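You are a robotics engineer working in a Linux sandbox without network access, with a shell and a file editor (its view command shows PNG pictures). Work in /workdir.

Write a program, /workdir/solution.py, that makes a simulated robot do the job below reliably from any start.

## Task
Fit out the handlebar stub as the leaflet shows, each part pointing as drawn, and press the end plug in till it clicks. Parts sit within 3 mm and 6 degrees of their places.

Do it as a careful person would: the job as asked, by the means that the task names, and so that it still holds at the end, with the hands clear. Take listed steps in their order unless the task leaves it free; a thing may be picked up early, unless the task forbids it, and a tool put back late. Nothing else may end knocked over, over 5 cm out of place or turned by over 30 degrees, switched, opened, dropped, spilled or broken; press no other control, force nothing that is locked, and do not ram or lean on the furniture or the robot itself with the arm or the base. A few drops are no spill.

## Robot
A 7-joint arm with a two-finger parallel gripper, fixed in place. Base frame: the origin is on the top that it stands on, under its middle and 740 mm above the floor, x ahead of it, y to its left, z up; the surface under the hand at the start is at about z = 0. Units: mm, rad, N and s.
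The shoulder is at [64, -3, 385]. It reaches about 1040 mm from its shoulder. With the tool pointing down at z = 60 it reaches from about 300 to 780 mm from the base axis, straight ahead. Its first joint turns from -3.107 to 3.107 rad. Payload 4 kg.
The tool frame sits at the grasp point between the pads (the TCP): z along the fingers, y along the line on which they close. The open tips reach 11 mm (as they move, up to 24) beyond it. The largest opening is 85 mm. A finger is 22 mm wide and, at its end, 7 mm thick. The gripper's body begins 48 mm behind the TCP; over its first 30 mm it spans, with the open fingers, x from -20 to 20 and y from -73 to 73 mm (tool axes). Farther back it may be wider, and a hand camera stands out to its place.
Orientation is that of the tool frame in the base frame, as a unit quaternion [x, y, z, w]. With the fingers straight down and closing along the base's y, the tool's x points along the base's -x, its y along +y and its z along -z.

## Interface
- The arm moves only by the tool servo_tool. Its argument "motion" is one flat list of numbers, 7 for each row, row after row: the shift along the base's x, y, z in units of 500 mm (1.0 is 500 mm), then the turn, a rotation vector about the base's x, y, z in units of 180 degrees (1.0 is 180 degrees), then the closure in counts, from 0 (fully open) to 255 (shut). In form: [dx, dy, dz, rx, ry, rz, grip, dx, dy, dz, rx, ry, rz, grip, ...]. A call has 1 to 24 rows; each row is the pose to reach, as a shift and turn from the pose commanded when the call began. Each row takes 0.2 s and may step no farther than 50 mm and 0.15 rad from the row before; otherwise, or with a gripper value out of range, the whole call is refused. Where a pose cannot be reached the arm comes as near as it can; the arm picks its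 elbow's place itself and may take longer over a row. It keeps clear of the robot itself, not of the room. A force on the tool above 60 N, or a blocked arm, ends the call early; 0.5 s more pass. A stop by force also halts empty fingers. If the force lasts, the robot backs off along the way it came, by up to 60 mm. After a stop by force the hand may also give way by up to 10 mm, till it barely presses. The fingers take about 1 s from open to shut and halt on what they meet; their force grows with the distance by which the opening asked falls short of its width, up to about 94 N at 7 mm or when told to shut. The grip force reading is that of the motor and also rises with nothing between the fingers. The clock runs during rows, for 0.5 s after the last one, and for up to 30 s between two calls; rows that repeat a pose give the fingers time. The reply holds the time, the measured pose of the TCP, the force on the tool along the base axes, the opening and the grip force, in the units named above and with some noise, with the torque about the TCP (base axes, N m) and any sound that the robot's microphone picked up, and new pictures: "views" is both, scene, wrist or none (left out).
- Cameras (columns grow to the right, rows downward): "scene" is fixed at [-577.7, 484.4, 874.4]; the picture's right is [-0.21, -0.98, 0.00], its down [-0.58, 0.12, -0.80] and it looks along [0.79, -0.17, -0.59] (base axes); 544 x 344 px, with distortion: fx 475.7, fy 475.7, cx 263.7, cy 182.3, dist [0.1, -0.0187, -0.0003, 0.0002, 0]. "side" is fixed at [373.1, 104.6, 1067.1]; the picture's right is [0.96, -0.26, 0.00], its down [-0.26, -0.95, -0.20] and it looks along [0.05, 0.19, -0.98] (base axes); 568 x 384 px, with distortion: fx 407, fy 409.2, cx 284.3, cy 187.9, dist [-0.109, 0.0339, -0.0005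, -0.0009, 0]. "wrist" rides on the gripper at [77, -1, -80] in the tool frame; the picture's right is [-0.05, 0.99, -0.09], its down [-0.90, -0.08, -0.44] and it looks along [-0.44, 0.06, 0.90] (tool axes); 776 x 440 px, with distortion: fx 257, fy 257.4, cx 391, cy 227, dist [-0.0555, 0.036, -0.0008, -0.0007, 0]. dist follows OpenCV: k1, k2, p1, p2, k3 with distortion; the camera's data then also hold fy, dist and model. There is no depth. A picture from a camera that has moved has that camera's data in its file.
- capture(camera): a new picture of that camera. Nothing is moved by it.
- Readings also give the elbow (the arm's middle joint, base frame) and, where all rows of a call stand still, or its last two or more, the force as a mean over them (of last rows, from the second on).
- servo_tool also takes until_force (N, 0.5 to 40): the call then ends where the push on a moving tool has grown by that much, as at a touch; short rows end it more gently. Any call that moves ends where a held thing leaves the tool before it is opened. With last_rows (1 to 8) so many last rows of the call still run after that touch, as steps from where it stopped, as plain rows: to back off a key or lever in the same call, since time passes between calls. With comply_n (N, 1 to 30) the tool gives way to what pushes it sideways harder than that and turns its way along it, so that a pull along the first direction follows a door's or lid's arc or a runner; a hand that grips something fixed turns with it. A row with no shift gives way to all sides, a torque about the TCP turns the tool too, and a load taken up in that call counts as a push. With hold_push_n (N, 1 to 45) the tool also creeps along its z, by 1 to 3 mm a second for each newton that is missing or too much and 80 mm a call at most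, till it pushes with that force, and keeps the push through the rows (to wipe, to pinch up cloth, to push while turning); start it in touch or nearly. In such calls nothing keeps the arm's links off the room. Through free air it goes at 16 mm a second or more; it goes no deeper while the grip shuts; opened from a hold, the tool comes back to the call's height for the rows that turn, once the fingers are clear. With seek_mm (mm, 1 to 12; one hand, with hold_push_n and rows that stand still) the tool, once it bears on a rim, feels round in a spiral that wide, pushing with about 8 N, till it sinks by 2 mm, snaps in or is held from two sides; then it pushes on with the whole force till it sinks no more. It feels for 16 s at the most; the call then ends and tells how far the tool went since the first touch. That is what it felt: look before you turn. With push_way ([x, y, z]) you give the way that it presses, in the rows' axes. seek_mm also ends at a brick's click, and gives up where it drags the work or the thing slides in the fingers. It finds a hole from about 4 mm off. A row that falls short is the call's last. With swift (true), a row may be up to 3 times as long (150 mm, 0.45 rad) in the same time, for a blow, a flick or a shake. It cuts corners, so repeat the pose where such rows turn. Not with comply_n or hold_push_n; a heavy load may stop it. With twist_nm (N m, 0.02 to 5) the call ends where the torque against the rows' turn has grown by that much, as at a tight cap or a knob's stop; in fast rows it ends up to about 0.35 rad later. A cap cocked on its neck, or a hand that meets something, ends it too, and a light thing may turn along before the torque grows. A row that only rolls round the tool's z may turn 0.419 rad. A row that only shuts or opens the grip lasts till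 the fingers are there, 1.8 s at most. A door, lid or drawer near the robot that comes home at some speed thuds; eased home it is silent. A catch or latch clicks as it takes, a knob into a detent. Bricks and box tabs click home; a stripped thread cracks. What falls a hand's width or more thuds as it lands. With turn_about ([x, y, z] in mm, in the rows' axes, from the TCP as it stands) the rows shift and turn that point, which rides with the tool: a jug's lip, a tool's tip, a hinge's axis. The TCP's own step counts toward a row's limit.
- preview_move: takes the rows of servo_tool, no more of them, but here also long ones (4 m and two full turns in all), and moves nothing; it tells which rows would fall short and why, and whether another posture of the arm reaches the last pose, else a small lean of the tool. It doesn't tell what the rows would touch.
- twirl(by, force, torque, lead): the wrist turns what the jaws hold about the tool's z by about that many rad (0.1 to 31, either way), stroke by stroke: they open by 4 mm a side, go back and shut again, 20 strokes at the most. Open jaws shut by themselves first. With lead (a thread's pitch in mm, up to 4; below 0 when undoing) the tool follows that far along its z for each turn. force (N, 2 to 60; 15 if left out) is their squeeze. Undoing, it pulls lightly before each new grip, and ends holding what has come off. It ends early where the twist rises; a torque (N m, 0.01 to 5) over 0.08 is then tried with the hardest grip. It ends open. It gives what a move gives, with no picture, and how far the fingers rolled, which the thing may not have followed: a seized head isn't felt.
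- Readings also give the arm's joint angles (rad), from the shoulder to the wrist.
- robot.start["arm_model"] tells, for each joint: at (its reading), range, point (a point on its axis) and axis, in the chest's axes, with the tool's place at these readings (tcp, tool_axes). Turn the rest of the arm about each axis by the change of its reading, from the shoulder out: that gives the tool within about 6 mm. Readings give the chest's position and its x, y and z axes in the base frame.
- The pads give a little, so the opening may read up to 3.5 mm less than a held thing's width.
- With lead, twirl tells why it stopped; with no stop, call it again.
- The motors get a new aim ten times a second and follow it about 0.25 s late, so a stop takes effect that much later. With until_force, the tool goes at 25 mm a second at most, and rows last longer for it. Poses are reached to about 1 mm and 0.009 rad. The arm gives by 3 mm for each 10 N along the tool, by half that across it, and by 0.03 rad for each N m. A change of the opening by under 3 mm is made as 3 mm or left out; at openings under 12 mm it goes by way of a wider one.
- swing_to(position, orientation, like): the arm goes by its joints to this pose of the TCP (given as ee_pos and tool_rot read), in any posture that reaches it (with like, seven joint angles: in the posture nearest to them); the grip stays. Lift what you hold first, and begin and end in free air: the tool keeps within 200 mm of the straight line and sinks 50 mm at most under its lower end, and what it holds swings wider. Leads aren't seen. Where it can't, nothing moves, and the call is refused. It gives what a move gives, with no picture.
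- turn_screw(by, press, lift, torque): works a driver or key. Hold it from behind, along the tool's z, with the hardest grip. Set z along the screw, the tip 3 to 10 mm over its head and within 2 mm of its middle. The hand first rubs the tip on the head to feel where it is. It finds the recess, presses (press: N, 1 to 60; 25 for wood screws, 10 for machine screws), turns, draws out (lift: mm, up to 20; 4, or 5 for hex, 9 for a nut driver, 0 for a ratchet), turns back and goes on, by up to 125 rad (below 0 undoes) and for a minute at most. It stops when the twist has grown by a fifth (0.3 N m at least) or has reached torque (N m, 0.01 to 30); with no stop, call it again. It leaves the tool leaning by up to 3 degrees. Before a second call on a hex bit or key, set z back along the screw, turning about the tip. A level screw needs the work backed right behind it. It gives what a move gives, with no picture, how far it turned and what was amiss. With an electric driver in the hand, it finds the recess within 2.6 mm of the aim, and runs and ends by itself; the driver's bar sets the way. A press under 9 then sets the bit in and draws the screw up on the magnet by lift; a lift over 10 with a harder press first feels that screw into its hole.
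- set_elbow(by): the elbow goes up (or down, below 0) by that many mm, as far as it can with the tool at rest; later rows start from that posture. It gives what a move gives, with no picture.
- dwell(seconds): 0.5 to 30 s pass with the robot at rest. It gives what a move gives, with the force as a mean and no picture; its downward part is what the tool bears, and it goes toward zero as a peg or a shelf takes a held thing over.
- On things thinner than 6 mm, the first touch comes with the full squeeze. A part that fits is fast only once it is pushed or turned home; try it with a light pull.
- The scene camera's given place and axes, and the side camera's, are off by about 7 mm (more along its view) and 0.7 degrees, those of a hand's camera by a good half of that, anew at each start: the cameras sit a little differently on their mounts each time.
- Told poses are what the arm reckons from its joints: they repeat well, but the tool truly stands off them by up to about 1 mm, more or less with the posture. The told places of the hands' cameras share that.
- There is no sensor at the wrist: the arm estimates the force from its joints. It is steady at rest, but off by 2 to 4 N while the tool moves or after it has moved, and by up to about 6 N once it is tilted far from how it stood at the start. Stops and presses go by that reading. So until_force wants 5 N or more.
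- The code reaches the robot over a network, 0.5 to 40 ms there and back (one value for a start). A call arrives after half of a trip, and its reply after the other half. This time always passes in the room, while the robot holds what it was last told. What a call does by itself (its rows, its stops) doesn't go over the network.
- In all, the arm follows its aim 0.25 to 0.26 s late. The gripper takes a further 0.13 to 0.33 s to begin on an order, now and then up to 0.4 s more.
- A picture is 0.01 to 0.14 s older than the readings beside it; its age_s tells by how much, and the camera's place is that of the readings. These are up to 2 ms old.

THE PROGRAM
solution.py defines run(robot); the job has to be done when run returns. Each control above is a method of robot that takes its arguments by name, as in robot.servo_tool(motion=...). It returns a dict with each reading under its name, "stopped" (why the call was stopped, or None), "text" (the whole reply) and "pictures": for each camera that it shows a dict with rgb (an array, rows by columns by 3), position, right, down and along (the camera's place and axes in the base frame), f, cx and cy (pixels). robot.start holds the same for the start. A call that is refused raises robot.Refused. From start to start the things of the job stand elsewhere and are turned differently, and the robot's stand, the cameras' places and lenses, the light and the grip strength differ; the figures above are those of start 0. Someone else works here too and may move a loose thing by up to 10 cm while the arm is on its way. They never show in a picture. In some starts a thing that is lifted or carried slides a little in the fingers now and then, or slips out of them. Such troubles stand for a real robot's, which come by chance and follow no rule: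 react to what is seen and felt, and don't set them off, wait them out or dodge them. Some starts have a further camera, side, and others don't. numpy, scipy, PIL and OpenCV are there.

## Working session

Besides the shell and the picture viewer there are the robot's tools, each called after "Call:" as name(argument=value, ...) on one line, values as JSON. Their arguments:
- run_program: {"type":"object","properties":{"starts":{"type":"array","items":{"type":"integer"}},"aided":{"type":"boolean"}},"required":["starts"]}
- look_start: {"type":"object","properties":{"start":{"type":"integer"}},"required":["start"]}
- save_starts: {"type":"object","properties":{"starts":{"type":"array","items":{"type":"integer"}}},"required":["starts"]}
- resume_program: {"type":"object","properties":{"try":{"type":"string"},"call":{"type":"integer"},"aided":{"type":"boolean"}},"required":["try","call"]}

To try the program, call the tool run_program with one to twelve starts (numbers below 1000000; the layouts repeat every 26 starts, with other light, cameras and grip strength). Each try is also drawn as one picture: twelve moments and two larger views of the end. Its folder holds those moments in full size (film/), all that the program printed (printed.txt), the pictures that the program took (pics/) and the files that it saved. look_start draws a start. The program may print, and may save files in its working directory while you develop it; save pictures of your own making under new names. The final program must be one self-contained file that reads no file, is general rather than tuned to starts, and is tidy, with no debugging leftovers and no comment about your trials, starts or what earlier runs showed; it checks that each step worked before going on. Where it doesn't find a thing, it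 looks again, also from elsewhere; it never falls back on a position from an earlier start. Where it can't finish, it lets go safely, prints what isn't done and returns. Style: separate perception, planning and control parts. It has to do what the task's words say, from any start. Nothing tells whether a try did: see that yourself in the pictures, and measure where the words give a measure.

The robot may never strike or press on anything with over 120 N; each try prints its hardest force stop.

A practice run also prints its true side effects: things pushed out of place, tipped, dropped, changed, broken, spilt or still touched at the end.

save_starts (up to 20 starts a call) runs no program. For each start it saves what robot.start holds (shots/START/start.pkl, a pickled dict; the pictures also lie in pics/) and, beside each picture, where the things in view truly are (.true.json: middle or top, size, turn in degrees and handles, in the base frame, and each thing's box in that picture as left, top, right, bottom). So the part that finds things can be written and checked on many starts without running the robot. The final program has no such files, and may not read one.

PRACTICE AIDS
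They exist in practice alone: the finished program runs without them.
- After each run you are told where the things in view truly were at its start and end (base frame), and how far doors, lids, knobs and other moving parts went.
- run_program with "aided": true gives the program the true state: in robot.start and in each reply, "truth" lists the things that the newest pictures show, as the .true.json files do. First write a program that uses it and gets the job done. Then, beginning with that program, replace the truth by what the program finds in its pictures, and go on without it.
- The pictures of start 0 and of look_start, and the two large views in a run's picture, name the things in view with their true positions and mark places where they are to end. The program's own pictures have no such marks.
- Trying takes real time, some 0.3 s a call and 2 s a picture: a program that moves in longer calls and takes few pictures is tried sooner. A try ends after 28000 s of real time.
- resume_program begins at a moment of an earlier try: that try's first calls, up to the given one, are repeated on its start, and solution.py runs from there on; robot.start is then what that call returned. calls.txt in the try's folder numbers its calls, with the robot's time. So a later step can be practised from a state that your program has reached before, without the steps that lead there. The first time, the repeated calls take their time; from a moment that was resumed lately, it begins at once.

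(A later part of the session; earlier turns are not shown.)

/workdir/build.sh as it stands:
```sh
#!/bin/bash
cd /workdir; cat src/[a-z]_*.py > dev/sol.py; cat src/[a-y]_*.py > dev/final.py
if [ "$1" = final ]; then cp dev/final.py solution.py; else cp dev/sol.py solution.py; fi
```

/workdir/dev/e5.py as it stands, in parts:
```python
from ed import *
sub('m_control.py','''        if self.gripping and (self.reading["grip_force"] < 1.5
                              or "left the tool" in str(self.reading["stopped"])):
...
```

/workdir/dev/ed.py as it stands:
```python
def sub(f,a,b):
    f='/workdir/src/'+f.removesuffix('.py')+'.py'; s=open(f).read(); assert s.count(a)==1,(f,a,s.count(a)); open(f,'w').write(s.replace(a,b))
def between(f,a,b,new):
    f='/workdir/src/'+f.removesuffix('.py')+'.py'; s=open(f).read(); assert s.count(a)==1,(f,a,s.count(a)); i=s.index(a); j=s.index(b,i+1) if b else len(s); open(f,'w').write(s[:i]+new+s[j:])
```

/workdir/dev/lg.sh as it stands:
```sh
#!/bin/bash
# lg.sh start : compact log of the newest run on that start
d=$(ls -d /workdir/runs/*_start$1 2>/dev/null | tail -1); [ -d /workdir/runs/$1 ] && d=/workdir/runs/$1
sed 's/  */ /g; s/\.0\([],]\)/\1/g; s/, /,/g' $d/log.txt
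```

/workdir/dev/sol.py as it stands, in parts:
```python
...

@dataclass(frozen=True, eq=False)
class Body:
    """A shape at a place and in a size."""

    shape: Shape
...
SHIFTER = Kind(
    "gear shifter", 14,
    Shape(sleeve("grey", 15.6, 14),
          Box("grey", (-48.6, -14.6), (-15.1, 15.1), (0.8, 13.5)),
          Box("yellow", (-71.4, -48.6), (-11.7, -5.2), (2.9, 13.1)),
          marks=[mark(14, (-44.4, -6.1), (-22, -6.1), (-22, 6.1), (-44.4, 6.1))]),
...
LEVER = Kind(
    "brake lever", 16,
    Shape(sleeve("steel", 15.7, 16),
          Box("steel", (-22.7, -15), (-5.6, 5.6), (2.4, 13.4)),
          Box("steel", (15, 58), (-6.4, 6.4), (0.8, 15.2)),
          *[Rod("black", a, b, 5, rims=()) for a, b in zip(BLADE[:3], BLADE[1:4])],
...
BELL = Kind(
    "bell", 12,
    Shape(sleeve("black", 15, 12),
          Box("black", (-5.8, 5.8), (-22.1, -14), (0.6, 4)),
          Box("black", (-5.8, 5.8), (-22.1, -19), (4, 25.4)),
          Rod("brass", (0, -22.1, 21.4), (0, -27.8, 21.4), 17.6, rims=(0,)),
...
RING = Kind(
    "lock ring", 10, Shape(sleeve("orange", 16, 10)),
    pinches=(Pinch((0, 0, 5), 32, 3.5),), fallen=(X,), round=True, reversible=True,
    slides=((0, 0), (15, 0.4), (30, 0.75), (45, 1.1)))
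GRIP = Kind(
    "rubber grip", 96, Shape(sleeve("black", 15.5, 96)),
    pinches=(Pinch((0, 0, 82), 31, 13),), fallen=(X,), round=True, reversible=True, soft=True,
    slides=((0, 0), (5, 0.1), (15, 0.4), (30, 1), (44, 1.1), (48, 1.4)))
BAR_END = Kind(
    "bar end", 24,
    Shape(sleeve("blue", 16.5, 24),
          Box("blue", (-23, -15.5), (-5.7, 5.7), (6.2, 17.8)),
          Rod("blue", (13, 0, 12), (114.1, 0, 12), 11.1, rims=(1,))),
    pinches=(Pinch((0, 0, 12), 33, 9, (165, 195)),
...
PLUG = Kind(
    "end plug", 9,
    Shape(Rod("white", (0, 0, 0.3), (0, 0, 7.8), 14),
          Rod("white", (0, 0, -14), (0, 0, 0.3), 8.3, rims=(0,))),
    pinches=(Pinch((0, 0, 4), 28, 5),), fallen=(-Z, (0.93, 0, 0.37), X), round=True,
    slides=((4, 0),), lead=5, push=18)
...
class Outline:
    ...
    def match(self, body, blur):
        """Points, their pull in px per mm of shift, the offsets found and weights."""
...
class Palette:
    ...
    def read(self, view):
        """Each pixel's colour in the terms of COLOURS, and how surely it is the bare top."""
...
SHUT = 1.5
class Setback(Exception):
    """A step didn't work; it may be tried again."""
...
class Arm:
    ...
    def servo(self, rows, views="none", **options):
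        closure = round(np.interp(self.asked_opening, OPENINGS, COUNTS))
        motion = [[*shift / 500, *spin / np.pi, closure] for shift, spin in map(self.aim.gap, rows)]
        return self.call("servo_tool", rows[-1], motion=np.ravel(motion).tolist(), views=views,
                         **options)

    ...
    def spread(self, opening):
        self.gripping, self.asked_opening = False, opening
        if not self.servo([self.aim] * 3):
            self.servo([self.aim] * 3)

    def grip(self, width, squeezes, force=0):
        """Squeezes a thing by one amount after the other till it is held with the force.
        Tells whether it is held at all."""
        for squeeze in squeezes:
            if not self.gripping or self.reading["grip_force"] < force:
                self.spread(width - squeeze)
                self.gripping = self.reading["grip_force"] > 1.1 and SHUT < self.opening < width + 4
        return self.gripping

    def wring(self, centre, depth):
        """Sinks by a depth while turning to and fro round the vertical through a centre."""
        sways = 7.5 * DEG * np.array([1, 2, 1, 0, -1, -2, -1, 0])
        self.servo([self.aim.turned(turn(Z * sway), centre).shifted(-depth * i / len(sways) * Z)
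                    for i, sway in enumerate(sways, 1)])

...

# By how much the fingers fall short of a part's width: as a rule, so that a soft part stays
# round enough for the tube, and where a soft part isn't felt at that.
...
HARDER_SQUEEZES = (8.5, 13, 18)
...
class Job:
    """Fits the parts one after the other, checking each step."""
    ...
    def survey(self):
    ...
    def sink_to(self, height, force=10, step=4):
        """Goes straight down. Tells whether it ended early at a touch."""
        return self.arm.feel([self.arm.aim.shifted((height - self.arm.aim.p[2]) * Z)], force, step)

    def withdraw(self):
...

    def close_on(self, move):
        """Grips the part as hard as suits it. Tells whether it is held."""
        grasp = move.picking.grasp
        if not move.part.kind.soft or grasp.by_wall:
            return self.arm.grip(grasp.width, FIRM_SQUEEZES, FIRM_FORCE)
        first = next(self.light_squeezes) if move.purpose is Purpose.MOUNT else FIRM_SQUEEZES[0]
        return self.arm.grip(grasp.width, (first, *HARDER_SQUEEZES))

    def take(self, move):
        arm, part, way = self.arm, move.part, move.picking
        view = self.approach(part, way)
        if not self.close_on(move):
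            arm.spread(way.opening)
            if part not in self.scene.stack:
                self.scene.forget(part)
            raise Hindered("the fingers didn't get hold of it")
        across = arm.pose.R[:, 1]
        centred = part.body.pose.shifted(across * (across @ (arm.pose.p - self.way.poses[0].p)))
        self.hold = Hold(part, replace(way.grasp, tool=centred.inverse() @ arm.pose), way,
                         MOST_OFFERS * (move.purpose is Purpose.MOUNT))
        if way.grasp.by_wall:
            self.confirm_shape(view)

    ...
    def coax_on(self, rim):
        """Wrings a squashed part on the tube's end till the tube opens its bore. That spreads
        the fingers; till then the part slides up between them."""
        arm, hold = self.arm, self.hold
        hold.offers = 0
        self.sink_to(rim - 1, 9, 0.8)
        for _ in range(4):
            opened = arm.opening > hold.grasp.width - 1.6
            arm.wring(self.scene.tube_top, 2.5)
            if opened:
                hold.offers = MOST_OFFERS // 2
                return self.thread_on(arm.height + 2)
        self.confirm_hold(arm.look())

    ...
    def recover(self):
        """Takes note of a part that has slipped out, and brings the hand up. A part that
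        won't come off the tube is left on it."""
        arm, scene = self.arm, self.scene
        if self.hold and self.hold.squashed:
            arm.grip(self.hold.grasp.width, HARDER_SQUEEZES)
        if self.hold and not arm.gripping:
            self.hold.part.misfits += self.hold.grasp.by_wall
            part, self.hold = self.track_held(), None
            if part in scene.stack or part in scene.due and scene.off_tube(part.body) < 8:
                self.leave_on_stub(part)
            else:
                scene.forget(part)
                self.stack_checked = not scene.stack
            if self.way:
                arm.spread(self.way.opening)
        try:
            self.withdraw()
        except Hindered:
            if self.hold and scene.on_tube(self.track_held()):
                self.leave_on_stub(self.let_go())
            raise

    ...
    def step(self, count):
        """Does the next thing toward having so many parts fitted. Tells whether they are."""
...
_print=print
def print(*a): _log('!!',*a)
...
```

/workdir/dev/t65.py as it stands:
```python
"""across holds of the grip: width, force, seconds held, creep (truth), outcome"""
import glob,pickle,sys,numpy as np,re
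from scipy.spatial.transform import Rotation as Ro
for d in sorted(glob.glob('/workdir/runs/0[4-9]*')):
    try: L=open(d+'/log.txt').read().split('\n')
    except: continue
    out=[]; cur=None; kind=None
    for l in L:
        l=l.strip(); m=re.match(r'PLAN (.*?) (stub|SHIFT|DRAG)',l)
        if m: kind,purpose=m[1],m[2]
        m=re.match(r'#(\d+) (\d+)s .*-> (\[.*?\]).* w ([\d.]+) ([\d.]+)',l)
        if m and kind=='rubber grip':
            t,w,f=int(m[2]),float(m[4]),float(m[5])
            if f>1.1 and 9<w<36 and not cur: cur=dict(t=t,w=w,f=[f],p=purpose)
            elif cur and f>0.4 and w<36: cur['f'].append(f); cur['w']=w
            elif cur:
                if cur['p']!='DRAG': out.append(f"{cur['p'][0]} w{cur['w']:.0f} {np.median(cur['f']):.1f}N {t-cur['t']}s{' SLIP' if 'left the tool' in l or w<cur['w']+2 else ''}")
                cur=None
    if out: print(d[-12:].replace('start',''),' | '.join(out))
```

```bash
cd /workdir/dev; python t65.py | tail -40; python t66.py 2>&1 | tail -40
```

```text
/040_22 s w28 4.5N 45s
/040_24 s w25 2.6N 20s | S w28 2.2N 25s | s w26 3.8N 28s | S w28 2.5N 50s | s w31 2.8N 26s SLIP | S w27 2.8N 31s | s w25 2.9N 27s | S w28 3.1N 40s | S w28 2.7N 31s | s w32 2.2N 29s SLIP
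/040_25 s w29 31.4N 57s
/041_24 s w16 77.5N 74s | s w16 74.2N 51s | s w16 65.8N 68s | s w24 6.9N 64s | s w23 7.4N 63s
s/041_9 s w14 63.6N 78s | s w14 59.2N 54s | s w14 57.9N 67s | s w20 7.8N 62s | s w20 7.5N 64s
s/042_9 S w22 3.8N 35s | S w22 4.3N 32s | S w22 3.8N 39s | S w22 4.5N 40s
/046_10 s w24 2.8N 24s | S w27 2.6N 13s SLIP | S w27 3.0N 23s | s w31 3.3N 48s | s w30 3.4N 62s | s w23 2.5N 19s | S w26 2.2N 30s SLIP | s w24 2.9N 35s | S w26 2.9N 28s | s w24 2.8N 24s | S w27 2.6N 23s
/046_24 s w25 3.1N 29s | S w28 2.6N 23s | s w25 2.4N 24s | S w28 2.5N 33s | s w30 2.2N 29s SLIP | S w27 2.7N 24s | s w25 2.5N 24s | S w28 2.4N 32s | s w25 2.7N 24s | S w28 2.5N 46s | s w25 2.5N 22s
s/046_8 s w30 3.0N 24s SLIP | S w28 3.6N 36s | s w26 3.5N 54s | s w25 2.8N 17s | S w28 3.1N 23s | s w26 2.6N 26s | S w28 3.9N 27s | s w32 3.0N 38s SLIP | S w28 2.8N 26s | s w25 2.6N 25s | S w28 3.1N 23s
s/046_9 s w22 2.9N 35s | S w22 3.5N 26s | s w22 2.3N 23s | S w24 2.5N 26s | s w26 2.7N 32s SLIP | S w24 2.3N 34s | s w22 3.9N 22s | S w24 2.5N 29s | s w28 2.6N 74s | s w22 2.3N 20s
/047_11 s w29 12.4N 39s | s w24 5.1N 26s SLIP | s w29 11.2N 40s | s w29 6.5N 41s | s w22 8.6N 1s SLIP | s w22 8.4N 62s | s w26 2.9N 9s SLIP | S w26 2.9N 28s SLIP | S w26 2.8N 24s | s w29 2.8N 32s SLIP | S w24 6.8N 1s SLIP | S w26 2.9N 23s
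/047_26 s w23 6.4N 56s | s w21 8.8N 56s | s w24 4.7N 54s | s w28 10.7N 35s | s w20 12.0N 55s | s w29 12.9N 36s
/047_35 s w28 6.1N 30s SLIP | s w23 10.1N 54s | s w28 18.1N 36s | s w28 11.9N 35s | s w21 18.2N 56s | s w24 6.1N 2s SLIP | s w28 6.3N 38s
s/047_9 s w28 3.0N 51s | s w22 3.9N 55s | s w24 2.4N 56s | s w25 2.2N 6s SLIP | S w25 1.8N 27s | s w23 3.0N 56s | s w19 7.9N 2s SLIP | S w19 8.8N 30s | s w19 8.1N 63s | s w24 2.4N 55s
/048_10 S w25 4.1N 28s | s w28 2.2N 11s SLIP | s w24 5.8N 46s | S w25 4.7N 17s SLIP | S w25 4.5N 30s | s w27 2.2N 52s
/049_19 s w24 4.2N 46s
/049_24 s w29 1.6N 47s
/049_26 s w26 2.9N 45s | s w29 11.3N 46s | s w28 19.0N 50s | s w28 8.0N 50s | s w28 13.7N 49s | s w28 11.2N 49s | s w28 19.5N 49s
s/049_9 s w28 16.5N 61s | s w29 16.7N 49s | s w24 2.0N 45s | s w28 9.2N 51s | s w25 2.2N 6s SLIP | S w22 3.9N 27s | s w25 1.6N 44s | s w24 2.0N 43s | s w28 9.4N 55s | s w25 2.5N 6s SLIP | S w22 4.2N 40s | S w22 3.7N 23s
/050_23 S w26 9.2N 23s SLIP
/051_26 s w28 15.4N 71s | s w28 11.7N 88s | s w24 4.3N 44s | s w28 2.1N 31s
/057_29 S w28 8.0N 11s SLIP | S w28 7.7N 54s | s w32 5.0N 45s
/058_35 s w26 3.5N 4s SLIP | s w28 3.8N 46s
/059_36 s w30 3.5N 43s
/059_37 s w29 5.9N 37s
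/060_40 s w28 3.2N 41s
/060_43 s w28 7.9N 44s
/063_52 s w24 2.3N 61s | s w30 19.1N 37s
/063_54 S w26 2.7N 12s SLIP | S w25 3.3N 40s SLIP | S w25 2.9N 34s | s w29 1.7N 21s SLIP | S w23 5.1N 30s | s w30 1.4N 16s SLIP | S w23 5.7N 39s | s w28 1.9N 31s SLIP | S w25 3.9N 6s SLIP | S w26 2.7N 30s | s w30 1.3N 16s SLIP | S w23 5.9N 32s | s w29 1.9N 5s SLIP | S w25 3.1N 36s | S w25 3.7N 40s
354
057_29 461 1.61 -420 0.37 2.4 [-0.3, 0.9, -1.9] [-2.7, 1.4, -3.0] [-0.5, -1.0, -3.1]
065_54 113 1.48 -248 0.51 0.0 [-0.0, 0.5, 4.1] [-0.0, 0.5, 4.2] [1.5, 1.5, 3.1]
063_54 515 1.45 -389 0.23 2.5 [-0.0, 0.8, -0.1] [2.4, 1.6, 2.4] [0.5, -0.8, 2.9]
052_29 769 1.43 -138 0.3 0.01 [-0.0, 0.3, -2.8] [0.0, 1.0, 2.6] [1.0, 1.4, 1.7]
063_54 1129 1.41 -116 1.06 1.19 [0.2, 1.1, -2.6] [-1.0, 1.8, 2.3] [0.3, 1.6, 1.8]
060_41 485 1.4 -132 0.31 0.01 [0.0, 0.3, -2.5] [0.0, 0.9, 2.4] [1.0, 1.3, 1.5]
057_29 103 1.21 -61 0.43 0.64 [-0.3, 0.7, -2.0] [0.3, 0.6, 2.2] [1.0, 1.0, 1.5]
060_43 318 1.21 -103 0.68 0.01 [0.0, 0.7, -2.3] [0.0, 1.0, 2.9] [1.0, 1.3, 2.2]
058_28 313 1.19 -84 0.45 0.01 [0.0, 0.5, -1.7] [0.0, 0.9, 2.2] [0.8, 1.2, 1.5]
062_51 97 1.19 -61 0.5 0.23 [0.2, 0.5, -2.1] [-0.1, 1.2, 2.5] [0.6, 1.3, 1.9]
051_28 329 1.16 -77 0.45 0.01 [0.0, 0.5, -1.8] [-0.0, 0.9, 2.1] [0.8, 1.2, 1.4]
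057_30 105 1.16 -73 0.69 0.11 [0.1, 0.7, -2.7] [-0.0, 1.4, 2.7] [0.7, 1.6, 2.2]
063_54 570 1.16 -63 0.84 0.74 [0.4, 0.8, 1.8] [1.1, 1.5, -2.2] [-0.1, 1.4, -1.9]
063_54 882 1.15 -190 0.04 4.49 [1.3, -0.1, -1.1] [5.6, -1.3, -3.4] [0.0, -0.8, 1.6]
057_33 43 1.1 -15 0.42 0.63 [-0.2, 0.7, -0.4] [0.4, 0.5, 2.0] [0.8, 0.7, 1.6]
058_32 298 1.1 -53 0.68 0.49 [-0.2, 1.0, -2.5] [0.3, 0.7, 1.9] [1.0, 1.1, 1.3]
057_32 304 1.09 -53 0.68 0.48 [-0.1, 0.9, -2.6] [0.3, 0.7, 1.8] [1.0, 1.1, 1.3]
062_50 137 1.08 -59 0.51 0.43 [0.4, 0.5, -2.0] [-0.1, 1.6, 2.7] [0.7, 1.7, 2.3]
065_54 107 1.08 -122 0.51 0.0 [-0.0, 0.5, 3.9] [-0.0, 0.5, 4.1] [1.2, 1.0, 3.1]
057_32 76 1.03 -53 0.76 0.32 [0.2, 0.8, -1.7] [-0.1, 1.5, 2.7] [0.5, 1.6, 2.2]
058_32 77 1.03 -54 0.76 0.32 [0.3, 0.8, -1.7] [-0.1, 1.5, 2.7] [0.5, 1.6, 2.2]
058_28 113 1.02 -52 0.6 0.14 [0.1, 0.6, -3.0] [-0.1, 1.5, 2.6] [0.5, 1.6, 2.2]
fine ones with large j5 travel
052_31 271 0.04 0 0.04 1.41 [0.1, -0.2, -0.5] [-0.1, 0.9, -1.0] [-0.1, 0.9, -1.0]
062_50 498 0.08 -1 0.06 3.05 [-0.1, 1.1, -0.1] [-3.1, 1.3, 3.1] [-0.0, -1.3, 0.1]
058_35 199 0.18 -2 0.35 1.62 [-1.0, 0.7, -1.3] [0.6, 1.3, 0.7] [0.6, 1.3, 0.7]
062_49 177 0.26 -6 0.36 2.04 [-0.4, -0.9, -0.0] [-2.4, -1.3, 0.6] [-2.6, -1.2, 0.7]
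059_39 132 0.21 -4 0.37 1.78 [-1.2, 0.6, -1.4] [0.6, 1.7, 0.9] [0.6, 1.7, 0.9]
063_53 264 0.28 -6 0.4 1.23 [0.4, 0.7, 2.5] [-0.8, 0.8, -0.5] [-1.0, 1.0, -0.3]
061_47 232 0.22 -5 0.44 1.71 [-2.5, 0.6, -0.2] [-0.8, 1.3, -1.1] [-0.9, 1.3, -1.1]
061_44 253 0.26 -6 0.46 1.95 [-1.5, 0.7, -0.8] [0.5, 1.7, 0.6] [0.4, 1.6, 0.7]
057_30 146 0.21 -1 0.47 1.65 [0.9, 0.7, 0.8] [-0.7, 0.9, -1.2] [-0.8, 0.9, -1.1]
052_31 115 0.21 -2 0.48 1.53 [-1.1, 0.9, -0.7] [0.5, 1.5, 0.5] [0.5, 1.5, 0.5]
062_49 313 0.27 -9 0.49 1.99 [2.5, 1.0, -0.2] [0.6, 1.8, 0.8] [0.6, 1.8, 0.8]
057_30 189 0.21 -4 0.55 1.85 [-1.4, 0.8, -0.7] [0.5, 1.7, 0.6] [0.5, 1.7, 0.7]
061_46 194 0.31 -1 0.55 1.54 [0.2, 1.3, 0.1] [-1.4, 0.8, -0.6] [-1.4, 0.9, -0.6]
063_55 445 0.18 -4 0.58 1.72 [2.3, 0.9, -0.1] [0.6, 1.8, 0.9] [0.6, 1.8, 0.9]
```

```bash
cd /workdir; python dev/sm.py 063_; dev/lg.sh 063_start54 | grep -v route | grep -n "PLAN\|!!" | cut -c1-230 | sed -n 1,80p
```

```text
063_start52 shifter:25, lever:-10, bell:-15, ring:45, thud, !slipped out, ring:45, grip:tip, !doesn't stay, grip:0, !didn't go, grip:tip, !doesn't stay, grip:0, ring:0, end:0, plug:5, snap, !All parts are, MB 531 cpu 134 | shifter 0.1/-0.9(0.8)/0.46 lever 0.1/-2.0(-0.2)/0.41 bell -0.0/-0.6(0.1)/0.63 ring 0.1/-0.0/0.73 grip 0.0/-0.0/0.66 end 0.3/0.2(-0.0)/0.53 plug 0.3/-0.0/0.69
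063_start53 shifter DRAG 0, shifter:25, lever:-10, bell:30, ring:45, grip:tip, ring>35, ring:0, end:0, plug:0, STRAIGHTEN, bell:30, snap, !All parts are, MB 498 cpu 133 | shifter 0.1/0.4(0.9)/0.59 lever 0.1/-1.2(-0.7)/0.57 bell 0.0/-2.7(-0.2)/0.60 ring 0.2/0.0/0.69 grip 0.0/0.0/0.68 end 1.4/0.2(-0.3)/0.69 plug 1.1/0.0/0.77
063_start54 shifter:45, lever:-10, thud, !slipped out, STRAIGHTEN, shifter:45, lever>tip, lever:-10, !slid in, bell DRAG 5, bell:45, !slipped out, bell:45, !slipped out, bell:30, ring:45, grip:tip, REF, thud, !slipped out, grip>tip, thud, !slipped out, grip>tip, thud, !slipped out, thud, grip>tip, grip:0, thud, !slipped out, STRAIGHTEN, bell:30, grip>tip, grip:0, thud, !slipped out, grip>tip, grip:0, !isn't in, thud, !slipped out, thud, grip>tip, thud, !slipped out, grip>tip, grip:0, thud, !slipped out, grip>tip, grip:0, !slipped out, STRAIGHTEN, lever:-10, STRAIGHTEN, lever:-10, grip>tip, !things aren't where, grip>tip | shifter 0.1/-0.6(0.1)/0.53 lever -0.0/-2.6(0.1)/0.61 bell 0.1/-0.3(0.4)/0.65 ring 0.1/-0.0/0.61
063_start55 grip DRAG 0, shifter DRAG 25, shifter:25, !things aren't where, shifter:25, !things aren't where, shifter DRAG 0, shifter:25, lever:5, bell DRAG 0, bell:45, !slipped out, end DRAG 0, bell DRAG tip, bell>tip, !slid in, bell:30, ring:45, grip:tip, ring:0, end:0, plug:0, !isn't in, plug:0, snap, !All parts are, MB 555 cpu 273 | shifter 0.0/0.2(0.3)/0.59 lever 0.2/-0.4(-0.3)/0.57 bell 0.2/-0.1(-0.0)/0.61 ring 0.5/0.0/0.67 grip 0.0/0.0/0.73 end 1.4/1.1(0.2)/0.64 plug 0.5/-0.0/0.79
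36:PLAN gear shifter stub [((0,0,7),45,0,0) open 50 n2 c1.95 at [600,252,-9] tilt 0] [((0,0,7),45,0,0) open 41 n2 c0.95 at [400,303,14] tilt 0] 9.3s
87:PLAN brake lever stub [((53,0,90),-10,180,0) open 28 n2 c0.59 at [336,147,-9] tilt 0] [((53,0,90),-10,180,0) open 19 n2 c0.20 at [400,303,28] tilt 0] 0.3s
107:!! Step 2,brake lever: it slipped out of the fingers.
127:PLAN gear shifter stub [((0,0,7),45,0,0) open 41 n2 c1.14 at [400,303,14] tilt 0] [((0,0,7),45,0,0) open 41 n2 c0.95 at [400,303,14] tilt 0] 2.9s
181:PLAN brake lever SHIFT [[47,-4,54] w10 lean -10 open 28 n2 c5.03 at [320,474,8] tilt 91] [[47,-4,54] w10 lean -91 open 28 n3 c1.32 at [195,374,2] tilt 10] 22.5s
227:PLAN brake lever stub [((53,0,90),-10,180,0) open 28 n2 c0.14 at [194,378,-9] tilt 0] [((53,0,90),-10,180,0) open 19 n2 c0.20 at [400,303,28] tilt 0] 0.1s
255:!! Step 2,brake lever: it slid in the fingers.
291:PLAN bell DRAG [((0,0,6),5,75,0) open 49 n3 c0.10 at [718,321,-9] tilt 0] [((0,0,6),5,75,0) open 49 n2 c0.00 at [628,249,-9] tilt 0] 10.2s
320:PLAN bell stub [((0,0,6),45,105,0) open 49 n2 c0.90 at [628,249,-9] tilt 0] [((0,0,6),45,105,0) open 40 n2 c0.23 at [400,303,45] tilt 0] 3.3s
338:!! Step 3,bell: it slipped out of the fingers.
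371:PLAN bell stub [((0,0,6),45,105,0) open 49 n2 c0.90 at [628,250,-9] tilt 0] [((0,0,6),45,105,0) open 40 n2 c0.23 at [400,303,45] tilt 0] 3.3s
392:!! Step 3,bell: it slipped out of the fingers.
425:PLAN bell stub [((0,-25,21.4),30,270,0) open 55 n2 c1.40 at [629,270,-9] tilt 0] [((0,-25,21.4),30,270,0) open 46 n2 c0.20 at [400,303,45] tilt 0] 3.3s
476:PLAN lock ring stub [((0,0,5),45,0,0) open 51 n2 c0.90 at [670,104,-9] tilt 0] [((0,0,5),45,0,0) open 42 n2 c0.20 at [400,303,57] tilt 0] 11.8s
530:PLAN rubber grip stub [[11,-7,107] w7 lean 45 open 16 n2 c0.20 at [339,377,-9] tilt 0] [[11,-7,107] w7 lean 45 open 16 n2 c1.30 at [400,303,112] tilt 0] 3.6s
552:!! Step 5,rubber grip: it slipped out of the fingers.
587:PLAN rubber grip SHIFT [[4,-0,51] w32 lean 20 open 50 n2 c0.37 at [253,304,7] tilt 90] [[4,-0,51] w32 lean -70 open 50 n2 c0.87 at [634,219,-9] tilt 0] 6.2s
610:!! Step 5,rubber grip: it slipped out of the fingers.
648:PLAN rubber grip SHIFT [[3,-0,50] w32 lean 10 open 50 n2 c0.18 at [467,194,7] tilt 90] [[3,-0,50] w32 lean -80 open 50 n2 c0.76 at [556,195,-9] tilt 0] 4.9s
676:!! Step 5,rubber grip: it slipped out of the fingers.
713:PLAN rubber grip SHIFT [[4,0,51] w32 lean 22 open 50 n2 c0.28 at [812,140,8] tilt 91] [[4,0,51] w32 lean -69 open 50 n2 c0.50 at [706,207,-9] tilt 0] 5.1s
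747:PLAN rubber grip stub [((0,0,82),0,0,0) open 50 n3 c0.00 at [706,207,-9] tilt 0] [((0,0,82),0,0,0) open 41 n2 c0.30 at [400,303,73] tilt 0] 0.8s
770:!! Step 5,rubber grip: it slipped out of the fingers.
794:PLAN bell stub [((0,-25,21.4),30,270,0) open 46 n3 c0.50 at [400,303,45] tilt 0] [((0,-25,21.4),30,270,0) open 46 n3 c0.50 at [400,303,45] tilt 0] 0.3s
851:PLAN rubber grip SHIFT [[4,0,51] w32 lean 22 open 50 n2 c0.28 at [495,115,8] tilt 91] [[4,0,51] w32 lean -69 open 50 n2 c1.17 at [472,423,-9] tilt 0] 4.8s
882:PLAN rubber grip stub [((0,0,82),0,0,0) open 50 n2 c0.00 at [472,423,-9] tilt 0] [((0,0,82),0,0,0) open 41 n2 c0.30 at [400,303,73] tilt 0] 0.8s
905:!! Step 5,rubber grip: it slipped out of the fingers.
945:PLAN rubber grip SHIFT [[3,-0,50] w32 lean 10 open 50 n2 c0.18 at [393,408,7] tilt 90] [[3,-0,50] w32 lean -80 open 50 n2 c1.61 at [472,423,-9] tilt 0] 5.4s
978:PLAN rubber grip stub [((0,0,82),0,0,0) open 50 n2 c0.00 at [472,423,-9] tilt 0] [((0,0,82),0,0,0) open 41 n2 c0.30 at [400,303,73] tilt 0] 0.8s
1007:!! Step 5,rubber grip: it isn't in the fingers as it was taken.
1012:!! Step 5,rubber grip: it slipped out of the fingers.
1051:PLAN rubber grip SHIFT [[4,-0,51] w32 lean 21 open 50 n2 c0.28 at [655,309,7] tilt 90] [[4,-0,51] w32 lean -70 open 50 n2 c0.50 at [628,261,-9] tilt 0] 5.0s
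1070:!! Step 5,rubber grip: it slipped out of the fingers.
1112:PLAN rubber grip SHIFT [[5,-0,50] w32 lean -27 open 50 n2 c0.33 at [683,303,8] tilt 91] [[5,-0,50] w32 lean 64 open 50 n2 c0.10 at [538,189,-9] tilt 0] 5.6s
1143:PLAN rubber grip stub [((0,0,82),0,0,0) open 50 n2 c0.00 at [538,189,-9] tilt 0] [((0,0,82),0,0,0) open 41 n2 c0.30 at [400,303,73] tilt 0] 0.8s
1166:!! Step 5,rubber grip: it slipped out of the fingers.
1206:PLAN rubber grip SHIFT [[3,0,50] w32 lean 10 open 50 n2 c0.18 at [458,237,7] tilt 90] [[3,0,50] w32 lean -80 open 50 n2 c1.28 at [472,423,-9] tilt 0] 5.2s
1234:PLAN rubber grip stub [((0,0,82),0,0,0) open 50 n2 c0.00 at [472,423,-9] tilt 0] [((0,0,82),0,0,0) open 41 n2 c0.30 at [400,303,73] tilt 0] 0.8s
1253:!! Step 5,rubber grip: it slipped out of the fingers.
1275:PLAN brake lever stub [((53,0,90),-10,180,0) open 19 n2 c0.20 at [400,303,28] tilt 2] [((53,0,90),-10,180,0) open 19 n2 c0.20 at [400,303,28] tilt 0] 0.0s
1316:PLAN brake lever stub [((53,0,90),-10,180,0) open 19 n2 c0.20 at [400,303,28] tilt 1] [((53,0,90),-10,180,0) open 19 n2 c0.20 at [400,303,28] tilt 0] 0.0s
1372:PLAN rubber grip SHIFT [[4,-0,51] w32 lean 20 open 50 n3 c0.98 at [462,309,9] tilt 92] [[4,-0,51] w32 lean -72 open 50 n2 c1.06 at [220,393,-9] tilt 0] 11.3s
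1386:!! Step 5,rubber grip: things aren't where they were.
1388:PLAN rubber grip SHIFT [[4,0,51] w32 lean 20 open 50 n3 c1.10 at [455,312,8] tilt 91] [[4,0,51] w32 lean -71 open 50 n2 c1.03 at [220,393,-9] tilt 0] 11.4s
1401:!! Step 5,rubber grip: things aren't where they were.
1417:PLAN NONE 21.4s
1418:PLAN NONE 21.5s
1420:!! Step 5,rubber grip: the hand has no way to it.
1438:PLAN rubber grip SHIFT [[-1,-4,51] w32 lean -15 open 50 n2 c0.69 at [468,400,5] tilt 56] [[-1,-4,51] w32 lean -71 open 50 n2 c0.72 at [472,423,-9] tilt 0] 12.8s
1468:PLAN rubber grip stub [[11,6,107] w7 lean 45 open 16 n2 c0.20 at [472,423,-9] tilt 0] [[11,6,107] w7 lean 45 open 16 n2 c1.30 at [400,303,112] tilt 0] 3.3s
1489:!! Step 5,rubber grip: it slipped out of the fingers.
1525:PLAN rubber grip SHIFT [[3,0,50] w32 lean 10 open 50 n2 c0.18 at [414,408,7] tilt 90] [[3,0,50] w32 lean -80 open 50 n2 c0.99 at [472,423,-9] tilt 0] 5.2s
1558:!! Stopped: too many tries failed.
1560:!! Not done: the rubber grip isn't fitted; the lock ring isn't fitted; the bar end isn't fitted; the end plug isn't fitted.
```

```bash
cd /workdir/dev; cat > t67.py <<'E'
"""across MOUNT holds: initial width / force, outcome"""
import glob,re,numpy as np
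for d in sorted(glob.glob('/workdir/runs/0[4-9]*')):
    if d.split('/')[-1][:3]<'049': continue
    try: L=open(d+'/log.txt').read().split('\n')
    except: continue
    out=[]; on=False; sc=None
    for l in L:
        l=l.strip()
        m=re.match(r'scene .*\] ([\d.]+) top',l)
        if m: sc=float(m[1])
        m=re.match(r'PLAN (.*?) (stub|SHIFT|DRAG) (..)',l)
        if m:
            if on and ws: out.append(f"{ws[0]}..{ws[-1]} {res or 'OK'}")
            on=m[1]=='rubber grip' and m[2]=='stub' and m[3]=='[('; ws=[]; res=''
        m=re.match(r'#(\d+) (\d+)s (\w+) (\S+) .*-> (\[.*?\]).* w ([\d.]+) ([\d.]+)',l)
        if m and on and float(m[7])>1.1 and 9<float(m[6])<36 and not (m[4]=='3r' and not ws): ws.append((float(m[6]),float(m[7])))
        if on and l.startswith('!!') and not res: res=l.split(': ')[-1][:14]
    if on and ws: out.append(f"{ws[0]}..{ws[-1]} {res or 'END'}")
    if out: print(d[-12:].replace('start',''),sc and round(31*sc,1),' | '.join(out))
E
python t67.py
```

```text
/049_19 32.7 (24.4, 4.1)..(24.4, 3.9) !! it didn't g
/049_24 32.6 (29.2, 1.5)..(29.2, 1.5) !! it didn't g
/049_26 29.3 (26.1, 3.1)..(25.7, 2.8) !! it didn't g | (26.9, 1.6)..(28.9, 11.4) !!    over w29 | (24.2, 4.3)..(28.5, 19.3) !!    over w28 | (26.1, 2.0)..(28.5, 8.5) !!    over w28 | (26.1, 1.9)..(28.5, 17.9) !!    over w28 | (26.9, 1.9)..(28.5, 11.4) !!    over w28 | (24.6, 4.1)..(28.5, 19.9) !!    over w28
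s/049_9 28.4 (25.2, 2.0)..(27.6, 16.4) !!    over w27 | (25.6, 1.6)..(28.9, 16.4) !!    over w28 | (24.4, 2.3)..(24.4, 1.2) !! it didn't g | (26.0, 1.3)..(27.6, 9.7) !!    over w27 | (25.2, 2.0)..(25.2, 2.0) !! it slipped  | (25.2, 1.4)..(25.2, 2.1) !! it didn't g | (24.4, 2.3)..(24.4, 2.3) !! it didn't g | (26.4, 2.2)..(27.9, 9.5) !!    over w27 | (25.2, 2.2)..(25.2, 2.2) !! it slipped  | (25.2, 2.1)..(25.2, 2.2) !! it didn't g
/051_26 29.4 (26.1, 2.9)..(28.5, 15.0) it stuck on th | (26.9, 1.7)..(28.5, 11.6) it stuck on th | (24.6, 4.8)..(24.2, 4.1) it didn't go o | (27.7, 1.3)..(28.5, 5.5) OK
/057_29 33.1 (30.7, 5.3)..(32.3, 11.3) OK
/058_35 28.5 (25.5, 3.2)..(27.8, 14.3) OK
/059_36 30.7 (28.5, 3.2)..(30.4, 15.9) OK
/059_37 29.7 (26.7, 5.5)..(28.8, 21.6) OK
/060_40 28.9 (26.0, 2.4)..(27.9, 11.8) OK
/060_43 28.3 (23.6, 7.7)..(27.5, 21.2) OK
/063_52 29.5 (24.5, 2.3)..(24.5, 2.3) it didn't go o | (25.8, 1.6)..(29.6, 28.3) OK
/063_54 32.1 (28.8, 2.5)..(29.1, 1.5) it slipped out | (29.7, 2.3)..(29.7, 2.3) it slipped out | (28.3, 2.4)..(28.0, 1.6) it isn't in th | (30.5, 1.8)..(30.5, 1.8) it slipped out
```

```bash
cd /workdir/dev; ls -t x_*.py; cat x_probe.py; for f in $(ls -t x_*.py | sed -n 2,4p); do echo "== $f"; cat $f; done
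```

```text
x_probe.py
x_plug.py
x_cycle.py
x_wring.py
x_rock.py
x_wall3.py
x_wall2.py
x_wall.py
x_grip11.py
x_grip.py
x_grip10.py
x_grip9.py
x_grip8.py
x_grip7.py
x_grip6.py
x_grip5.py
x_grip4.py
x_grip2.py
x_grip3.py
x_drop.py

def _run(robot):
    job=Job(robot); job.survey(); sc,arm=job.scene,job.arm; part=sc.parts[4]
    for _ in range(3):
        try:
            job.look_for([part]); P=job.planner()
            way=cheapest(P.picking(part,g) for g in grasps_of(GRIP,sc.stub.scale)[:24]); job.approach(part,way); break
        except Setback: job.withdraw()
    W=way.grasp.width; sgn=np.sign(arm.joints[6]); _print('W',round(W,1))
    for i in range(12):
        o=[]
        for s in (3.6,7,11):
            arm.spread(W-s); o.append(f"{arm.opening}/{arm.reading['grip_force']}")
        arm.spread(W+12); arm.move([arm.aim.turned(turn(Z*sgn*8*DEG),arm.aim.p)]); arm.look()
        t=[t for t in arm.reading['truth'] if 'grip' in t['name']][0]
        _print(round((bearing(arm.pose.R[:,1])/DEG-t['yaw'])%90),*o,end=' | ')
== x_plug.py

LEAFLET_ORDER=(PLUG,GRIP,SHIFTER,LEVER,BELL,RING,RING,BAR_END)
def _only(self):
    self.survey(); sc=self.scene; arm=self.arm; n=[0]
    def state():
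        t=[t for t in arm.reading.get('truth',[]) if 'plug' in t['name']]
        s=f"w{arm.opening}/{arm.reading['grip_force']:.0f}/F{arm.load:.0f}"
        if t: t=t[0]; s+=f"/c{_r(np.array(t['centre'])-sc.tube_top-11*sc.stub.scale*Z)}/t{t['tilt']}".replace(' ','')
        return s
    lo=self.lower
    def lower():
        n[0]+=1; print('ON',state(),arm.clicked)
        if n[0]==1 or arm.clicked:
            arm.heard=''; self.withdraw(); raise Setback('next')
        if n[0]==2:
            arm.move([arm.aim.shifted((sc.tube_top[2]-self.track_held().body.bottom+1)*Z)],3); arm.move([arm.aim.shifted(3*arm.pose.R[:,0])],3)
            arm.move([arm.aim.shifted(-2*Z)],3)
            return self.leave_on_stub(self.let_go())
        lo()
    self.lower=lower
    for _ in range(14):
        try:
            if self.step(1): break
        except Setback as e:
            print(e)
    self.press_plug(); self.recover(); self.check_stack()
Job.run=_only
== x_cycle.py

COUNT=6
LEAFLET_ORDER=(GRIP,SHIFTER,LEVER,BELL,RING,RING,BAR_END,PLUG)
object.__setattr__(GRIP,'slides',tuple((a+52,b) for a,b in GRIP.slides))
def _only(self):
    self.survey(); sc=self.scene; arm=self.arm; n=[0]
    def state():
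        t=[t for t in arm.reading.get('truth',[]) if 'grip' in t['name']]
        s=f"w{arm.opening}/{arm.reading['grip_force']:.0f}/F{arm.load:.0f}"
        if t: t=t[0]; s+=f"/c{_r(np.array(t['centre'])-sc.tube_top-48*sc.stub.scale*Z)}/t{min(t['tilt'],180-t['tilt'])}".replace(' ','')
        return s
    def lower(body):
        b=self.track_held().body; log=[]
        for _ in range(4):
            end = arm.height + body.pose.p[2] - self.track_held().body.pose.p[2]
            if arm.height < end + 4 or not self.sink_to(end + 3, 12) or arm.height < end + 20:
                log.append('END %.0f'%(arm.height-end)); break
            log.append('jam %.0f'%(sc.tube_top[2]-self.track_held().body.pose.p[2]))
            self.uncock(); log.append('F%.0f'%arm.load)
        arm.look()
        print('TRY ON','wall' if self.hold.grasp.by_wall else 'across',state(),'est tilt',round(angle_between(b.axis,Z)/DEG,1),*log)
        n[0]+=1
        self.hold.offers=0; self.withdraw(); raise Setback('next')
    self.lower=lower
    th=self.thread_on
    def thread(rim):
        print('   over',state()); th(rim)
    self.thread_on=thread
    for _ in range(26):
        try:
            if n[0]>=COUNT and not self.hold or sc.stack: break
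            self.step(1)
        except Impasse as e:
            print(e); n[0]+=2
        except Setback as e:
            print(e)
    self.recover()
Job.run=_only
== x_wring.py

MODES=(5,7.5,5,4,11,5)
LEAFLET_ORDER=(GRIP,SHIFTER,LEVER,BELL,RING,RING,BAR_END,PLUG)
object.__setattr__(GRIP,'slides',((80,0),))
object.__setattr__(GRIP,'pinches',(Pinch((0,0,84),31,11),))
def _only(self):
    self.survey(); sc=self.scene; arm=self.arm; n=[0]
    def grip(w,soft):
        if not arm.gripping: arm.spread(w-MODES[min(n[0],len(MODES)-1)]); arm.gripping=arm.reading['grip_force']>1.0
        return arm.gripping
    arm.grip=grip
    def thread(rim):
        W=self.hold.grasp.width; mode=MODES[n[0]]; n[0]+=1; T=[]; top=sc.tube_top
        def state(tag):
            t=[t for t in arm.reading['truth'] if 'grip' in t['name']]
            if not t: return T.append(tag+':gone')
            t=t[0]; tl=min(t['tilt'],180-t['tilt'])
            T.append(f"{tag}{W-arm.opening:.1f}/{arm.reading['grip_force']:.0f}/z{t['centre'][2]-48*sc.stub.scale*np.cos(tl*DEG)-top[2]:.0f}/t{tl}")
        try:
            state('air:'); f0=arm.reading['grip_force']; w0=arm.opening; rigid=False
            self.sink_to(rim-1,9,0.8); state('')
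            ax=unit(np.cross(arm.pose.R[:,1],Z)); last=0
            for off in (0,0,0.8,-0.8,1.6,-1.6):
                if off!=last:
                    a=arm.aim; arm.trace([a.shifted(2.5*Z),a.shifted(2.5*Z+(off-last)*ax),a.shifted((off-last)*ax)],1); last=off
                arm.wring(top+off*ax,2.5); state(f'{off}:')
                if arm.opening>W-1.8 or arm.reading['grip_force']>3*f0+4: rigid=True; break
            T.append('RIGID' if rigid else 'NEVER')
        finally: print('TRY',mode,*T)
        self.check_held(arm.look())
        self.hold.offers=0; self.withdraw(); raise Setback('next')
    self.coax_on=thread
    for _ in range(22):
        try:
            if n[0]>=len(MODES) and not self.hold or sc.stack: break
            self.step(1)
        except Impasse: break
        except Setback as e:
            print(e)
    self.recover()
Job.run=_only
```

```bash
cd /workdir; dev/lg.sh 063_start52 | grep -v route | awk '/PLAN rubber grip stub \[\(\(/{c++} c>=1' | sed -n 1,52p | cut -c1-200
```

```text
PLAN rubber grip stub [((0,0,82),0,0,0) open 47 n2 c0.00 at [142,334,-0] tilt 0] [((0,0,82),0,0,0) open 38 n2 c0.20 at [371,321,69] tilt 0] 0.1s
 #238 613s swing -> [134.8,307.3,403.7] F [-1,-1,0] w 16.0 0.0 
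 #239 616s swing -> [133.9,303.3,407.8] F [-1,-0,1] w 16.0 0.1 
 #240 619s swing -> [138.7,312,387.2] F [-1,-1,1] w 16.0 0.1 
 #241 622s swing -> [142,333.4,353.5] F [-1,0,0] w 16.0 0.0 
 #242 624s servo 3r [0,0,0] -> [142.1,333.3,353.5] F [-1,0,0] w 46.9 0.1 
 #243 625s servo 3r [0,0,-65] -> [142.1,334,288.8] F [-1,-0,3] w 46.9 0.1 
 #244 625s servo 1r [0,0,0] -> [142.1,333.9,288.7] F [-1,-0,2] w 46.9 0.1 PIC 
 follow top rubber grip d [2.7,0.8,0] rot [0,0,-0] sup 0.46>0.78 | err [-0.2,0.7,0.4] yaw 0.0 tilt 0/0
 #245 627s servo 5r [2.7,0.8,-100] -> [145.2,334.3,188.5] F [-2,-1,2] w 46.9 0.0 
 #246 628s servo 1r [0,0,0] -> [144.4,334.2,188.8] F [-2,-1,2] w 46.9 0.0 PIC 
 follow top rubber grip d [0.3,-0,-0] rot [0,0,-0] sup 0.82>0.83 | err [0.1,0.6,0.4] yaw 0.0 tilt 0/0
 #247 632s servo 16r [0.3,-0,-60] 10 -> [145.2,334.3,128.9] F [-2,-1,2] w 46.9 0.0 
 #248 633s servo 1r [0,0,0] -> [145.2,334.3,128.8] F [-2,-1,2] w 46.9 0.2 PIC 
 follow top rubber grip d [0.1,-0.2,-0.2] rot [0,0,-0] sup 0.80>0.84 | err [0.2,0.4,0.2] yaw 0.0 tilt 0/0
 #249 636s servo 11r [0.1,-0.2,-40.2] 10 -> [145.6,334.7,88.5] F [-2,-1,2] w 46.9 0.1 
 #250 637s servo 1r [0,0,0] -> [145.6,334.7,88.7] F [-2,-1,2] w 46.9 0.2 PIC 
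 follow top rubber grip d [0.2,0,-0.3] rot [-0,0,-0] sup 0.82>0.84 | err [0.3,0.5,-0.1] yaw 0.0 tilt 0/0
 #251 639s servo 3r [0,0,0] -> [145.7,334.7,89] F [-2,-1,3] w 24.5 2.6 
 #252 645s servo 24r [44.3,-2.6,84.6] -> [189.3,331.6,173.4] F [-4,-1,1] w 24.5 2.3 
 #253 650s servo 24r [56.3,-3.4,25.8] -> [246.2,328.6,199.2] F [-2,-2,1] w 24.5 2.3 
 #254 656s servo 24r [41.6,-2.5,107.5] -> [287.4,325.9,306.3] F [-3,-0,-1] w 24.5 2.0 
 #255 661s servo 24r [58.8,-3.5,0] -> [346.5,322.1,306.3] F [-2,-0,1] w 24.5 2.5 
 #256 664s servo 10r [24.5,-1.5,0] -> [370.5,320.9,306.2] F [-3,-1,0] w 24.5 1.9 
 #257 664s servo 1r [0,0,-0.7] -> [370.2,320.9,306.1] F [-4,-1,0] w 24.5 1.9 
 #258 665s servo 1r [0,0,0] -> [370.2,320.9,306.1] F [-4,-1,0] w 24.5 2.1 PIC 
 follow pushed rubber grip d [-0,-0.2,-0.1] rot [0.1,0,0] sup 0.61>0.65 | err [-0.7,0.2,-0.9] yaw 0.0 tilt 0/0
 tube [-0.04,-0.02,0]
 #259 666s servo 2r [-0.4,-0.2,-16.4] -> [370.4,320.7,289.5] F [-2,-1,1] w 24.5 2.1 
 #260 667s servo 1r [0,0,0] -> [370.4,320.6,289.3] F [-1,-1,0] w 24.5 2.2 PIC 
 follow pushed rubber grip d [-0,-0.2,-0.1] rot [0.1,0,0] sup 0.65>0.68 | err [-0.2,-0.2,-0.7] yaw 0.0 tilt 0/0
 tube [0,0,0]
 #261 668s servo 1r [0.1,-0,-1.1] -> [370.2,320.8,288] F [-2,-1,-0] w 24.5 2.0 
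 rim 284.4 end [370.4,320.9,158.7]
 #262 670s servo 7r [0,0,-5] 9 -> [370.6,321.3,284.4] F [-1,0,3] w 24.5 2.6 
 #263 673s servo 8r [0,0,-2.5] -> [370,320.7,281.6] F [-2,-0,3] w 24.5 2.3 
 #264 675s servo 8r [0,0,-2.5] -> [369.8,320.9,278.6] F [-3,-1,2] w 24.5 2.4 
 #265 677s servo 8r [0,0,-2.5] -> [370.2,321.3,276.2] F [-2,-0,4] w 24.5 2.1 
 #266 679s servo 8r [0,0,-2.5] -> [370.8,320.7,273.4] F [-2,-0,2] w 24.5 2.5 
 #267 680s servo 1r [0,0,0] -> [370.7,320.8,273.4] F [-1,-0,2] w 24.5 3.1 PIC 
 follow pushed rubber grip d [-0.7,0,-11.1] rot [0,-0.5,-0] sup 0.28>0.68 | err [-1.2,-0.1,-0.4] yaw 0.0 tilt 0/0
!! Step 5,rubber grip: it didn't go onto the tube.
 #268 682s servo 6r [0.3,-0.1,81] -> [370.7,320.6,354.2] F [-1,-0,1] w 24.5 2.2 
 set_down [((0,0,82),0,0,0) open 47 n2 c0.20 at [449,183,-1] tilt 0]
 #269 689s swing -> [448.5,182.6,343.3] F [-2,0,1] w 24.5 2.0 
 #270 690s servo 1r [0,0,0] -> [448.5,182.8,343.2] F [-2,0,1] w 24.5 2.6 PIC 
 follow pushed rubber grip d [0.1,-0.1,-0] rot [0.1,0,0] sup 0.65>0.65 | err [-0.3,-0.1,-0.6] yaw 0.0 tilt 0/0
 #271 693s servo 9r [-0,-0,-216.1] -> [448.4,182.9,126.4] F [-2,0,2] w 24.5 1.9 
 #272 696s servo 12r [0,0,-47] 10 -> [448.7,183.1,80.3] F [-2,-0,1] w 24.5 2.4 
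 #273 698s servo 10r [0,0,-4] 6 -> [448.6,182.7,77.5] F [-2,-0,4] w 24.5 2.3 
 #274 700s servo 3r [0,0,0] -> [448.2,182.8,76.4] F [-2,-0,2] w 47.3 0.1 
 #275 704s servo 19r [-0.3,-0.1,267.1] -> [448.2,182.6,344.1] F [-1,-1,0] w 47.3 0.0 
```

```bash
cd /workdir; cp -r src dev/src_old6; cat > /tmp/e.py <<'E'
import sys; sys.path.insert(0,'/workdir/dev')
from ed import *
between('m_control','    def grip(self, width, squeezes','    def wring','''    def grip(self, width, squeezes, force):
        """Squeezes a thing by one amount after the other till it is held with the force.
        Tells whether it is held at all."""
        for opening in width - np.array(squeezes):
            if opening < self.asked_opening and not (self.gripping and self.reading["grip_force"] > force):
                self.spread(opening)
                self.gripping = self.reading["grip_force"] > 1.1 and SHUT < self.opening < width + 4
        return self.gripping

    def ease(self, opening):
        """Opens a little without letting go."""
        self.asked_opening = opening
        self.servo([self.aim] * 3)

''')
between('p_job','# By how much the fingers fall short','\n\n@dataclass\nclass Hold','''# By how much the fingers fall short of a part's width, and the force that is enough to carry it.
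FIRM_GRIP = (7, 11), 40
SOFT_GRIP = (4, 7.5, 11, 14.5, 18), 5.5
# A soft part that is squeezed no more than this is round enough for the tube.
LIGHT_SQUEEZES = (3.0, 2.4, 3.6)
''')
between('p_job','    def close_on(self, move)','    def take','')
sub('p_job','''        if not self.close_on(move):
''','''        if not arm.grip(way.grasp.width, *(SOFT_GRIP if part.kind.soft and not way.grasp.by_wall else FIRM_GRIP)):
''')
sub('p_job','''        """Wrings a squashed part on the tube's end till the tube opens its bore. That spreads
        the fingers; till then the part slides up between them."""''','''        """Eases the grip on a squashed part once it rests on the tube's end, and wrings it till the
        tube opens its bore. That spreads the fingers; till then the part slides up between them."""''')
sub('p_job','''        self.sink_to(rim - 1, 9, 0.8)
''','''        self.sink_to(rim - 1, 9, 0.8)
        arm.ease(hold.grasp.width - next(self.light_squeezes))
''')
sub('p_job','arm.grip(self.hold.grasp.width, HARDER_SQUEEZES)','arm.grip(self.hold.grasp.width, *SOFT_GRIP)')
E
python /tmp/e.py; ./build.sh
cat > dev/x_ease.py <<'E'

COUNT=5
LEAFLET_ORDER=(GRIP,SHIFTER,LEVER,BELL,RING,RING,BAR_END,PLUG)
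object.__setattr__(GRIP,'slides',tuple((a+52,b) for a,b in GRIP.slides))
wall_grasps=grasps_of
def _only(self):
    self.survey(); sc=self.scene; arm=self.arm; n=[0]; T=[]
    def state(tag):
        W=self.hold.grasp.width
        T.append(f"{tag}{W-arm.opening:.1f}/{arm.reading['grip_force']:.1f}/F{arm.load:.0f}")
    def lower():
        T.append('ON'); self.hold.offers=0; self.withdraw(); raise Setback('next')
    self.lower=lower
    def hook(o,name,pre=None):
        g=getattr(o,name)
        def f(*a):
            if pre: n[0]+=1; state(pre)
            try: return g(*a)
            finally: state(name[0])
        setattr(o,name,f)
    hook(arm,'ease','air'); hook(arm,'wring')
    for _ in range(26):
        try:
            if n[0]>=COUNT and not self.hold or sc.stack: break
            self.step(1)
        except Impasse as e:
            print(e); n[0]+=2
        except Setback as e:
            print(*T,e); _print(*T,str(e)[:18]); T.clear()
    self.recover()
Job.run=_only
E
cat dev/sol.py dev/x_ease.py > solution.py; python -c "import ast;ast.parse(open('solution.py').read())"
```

```text
(no output)
```

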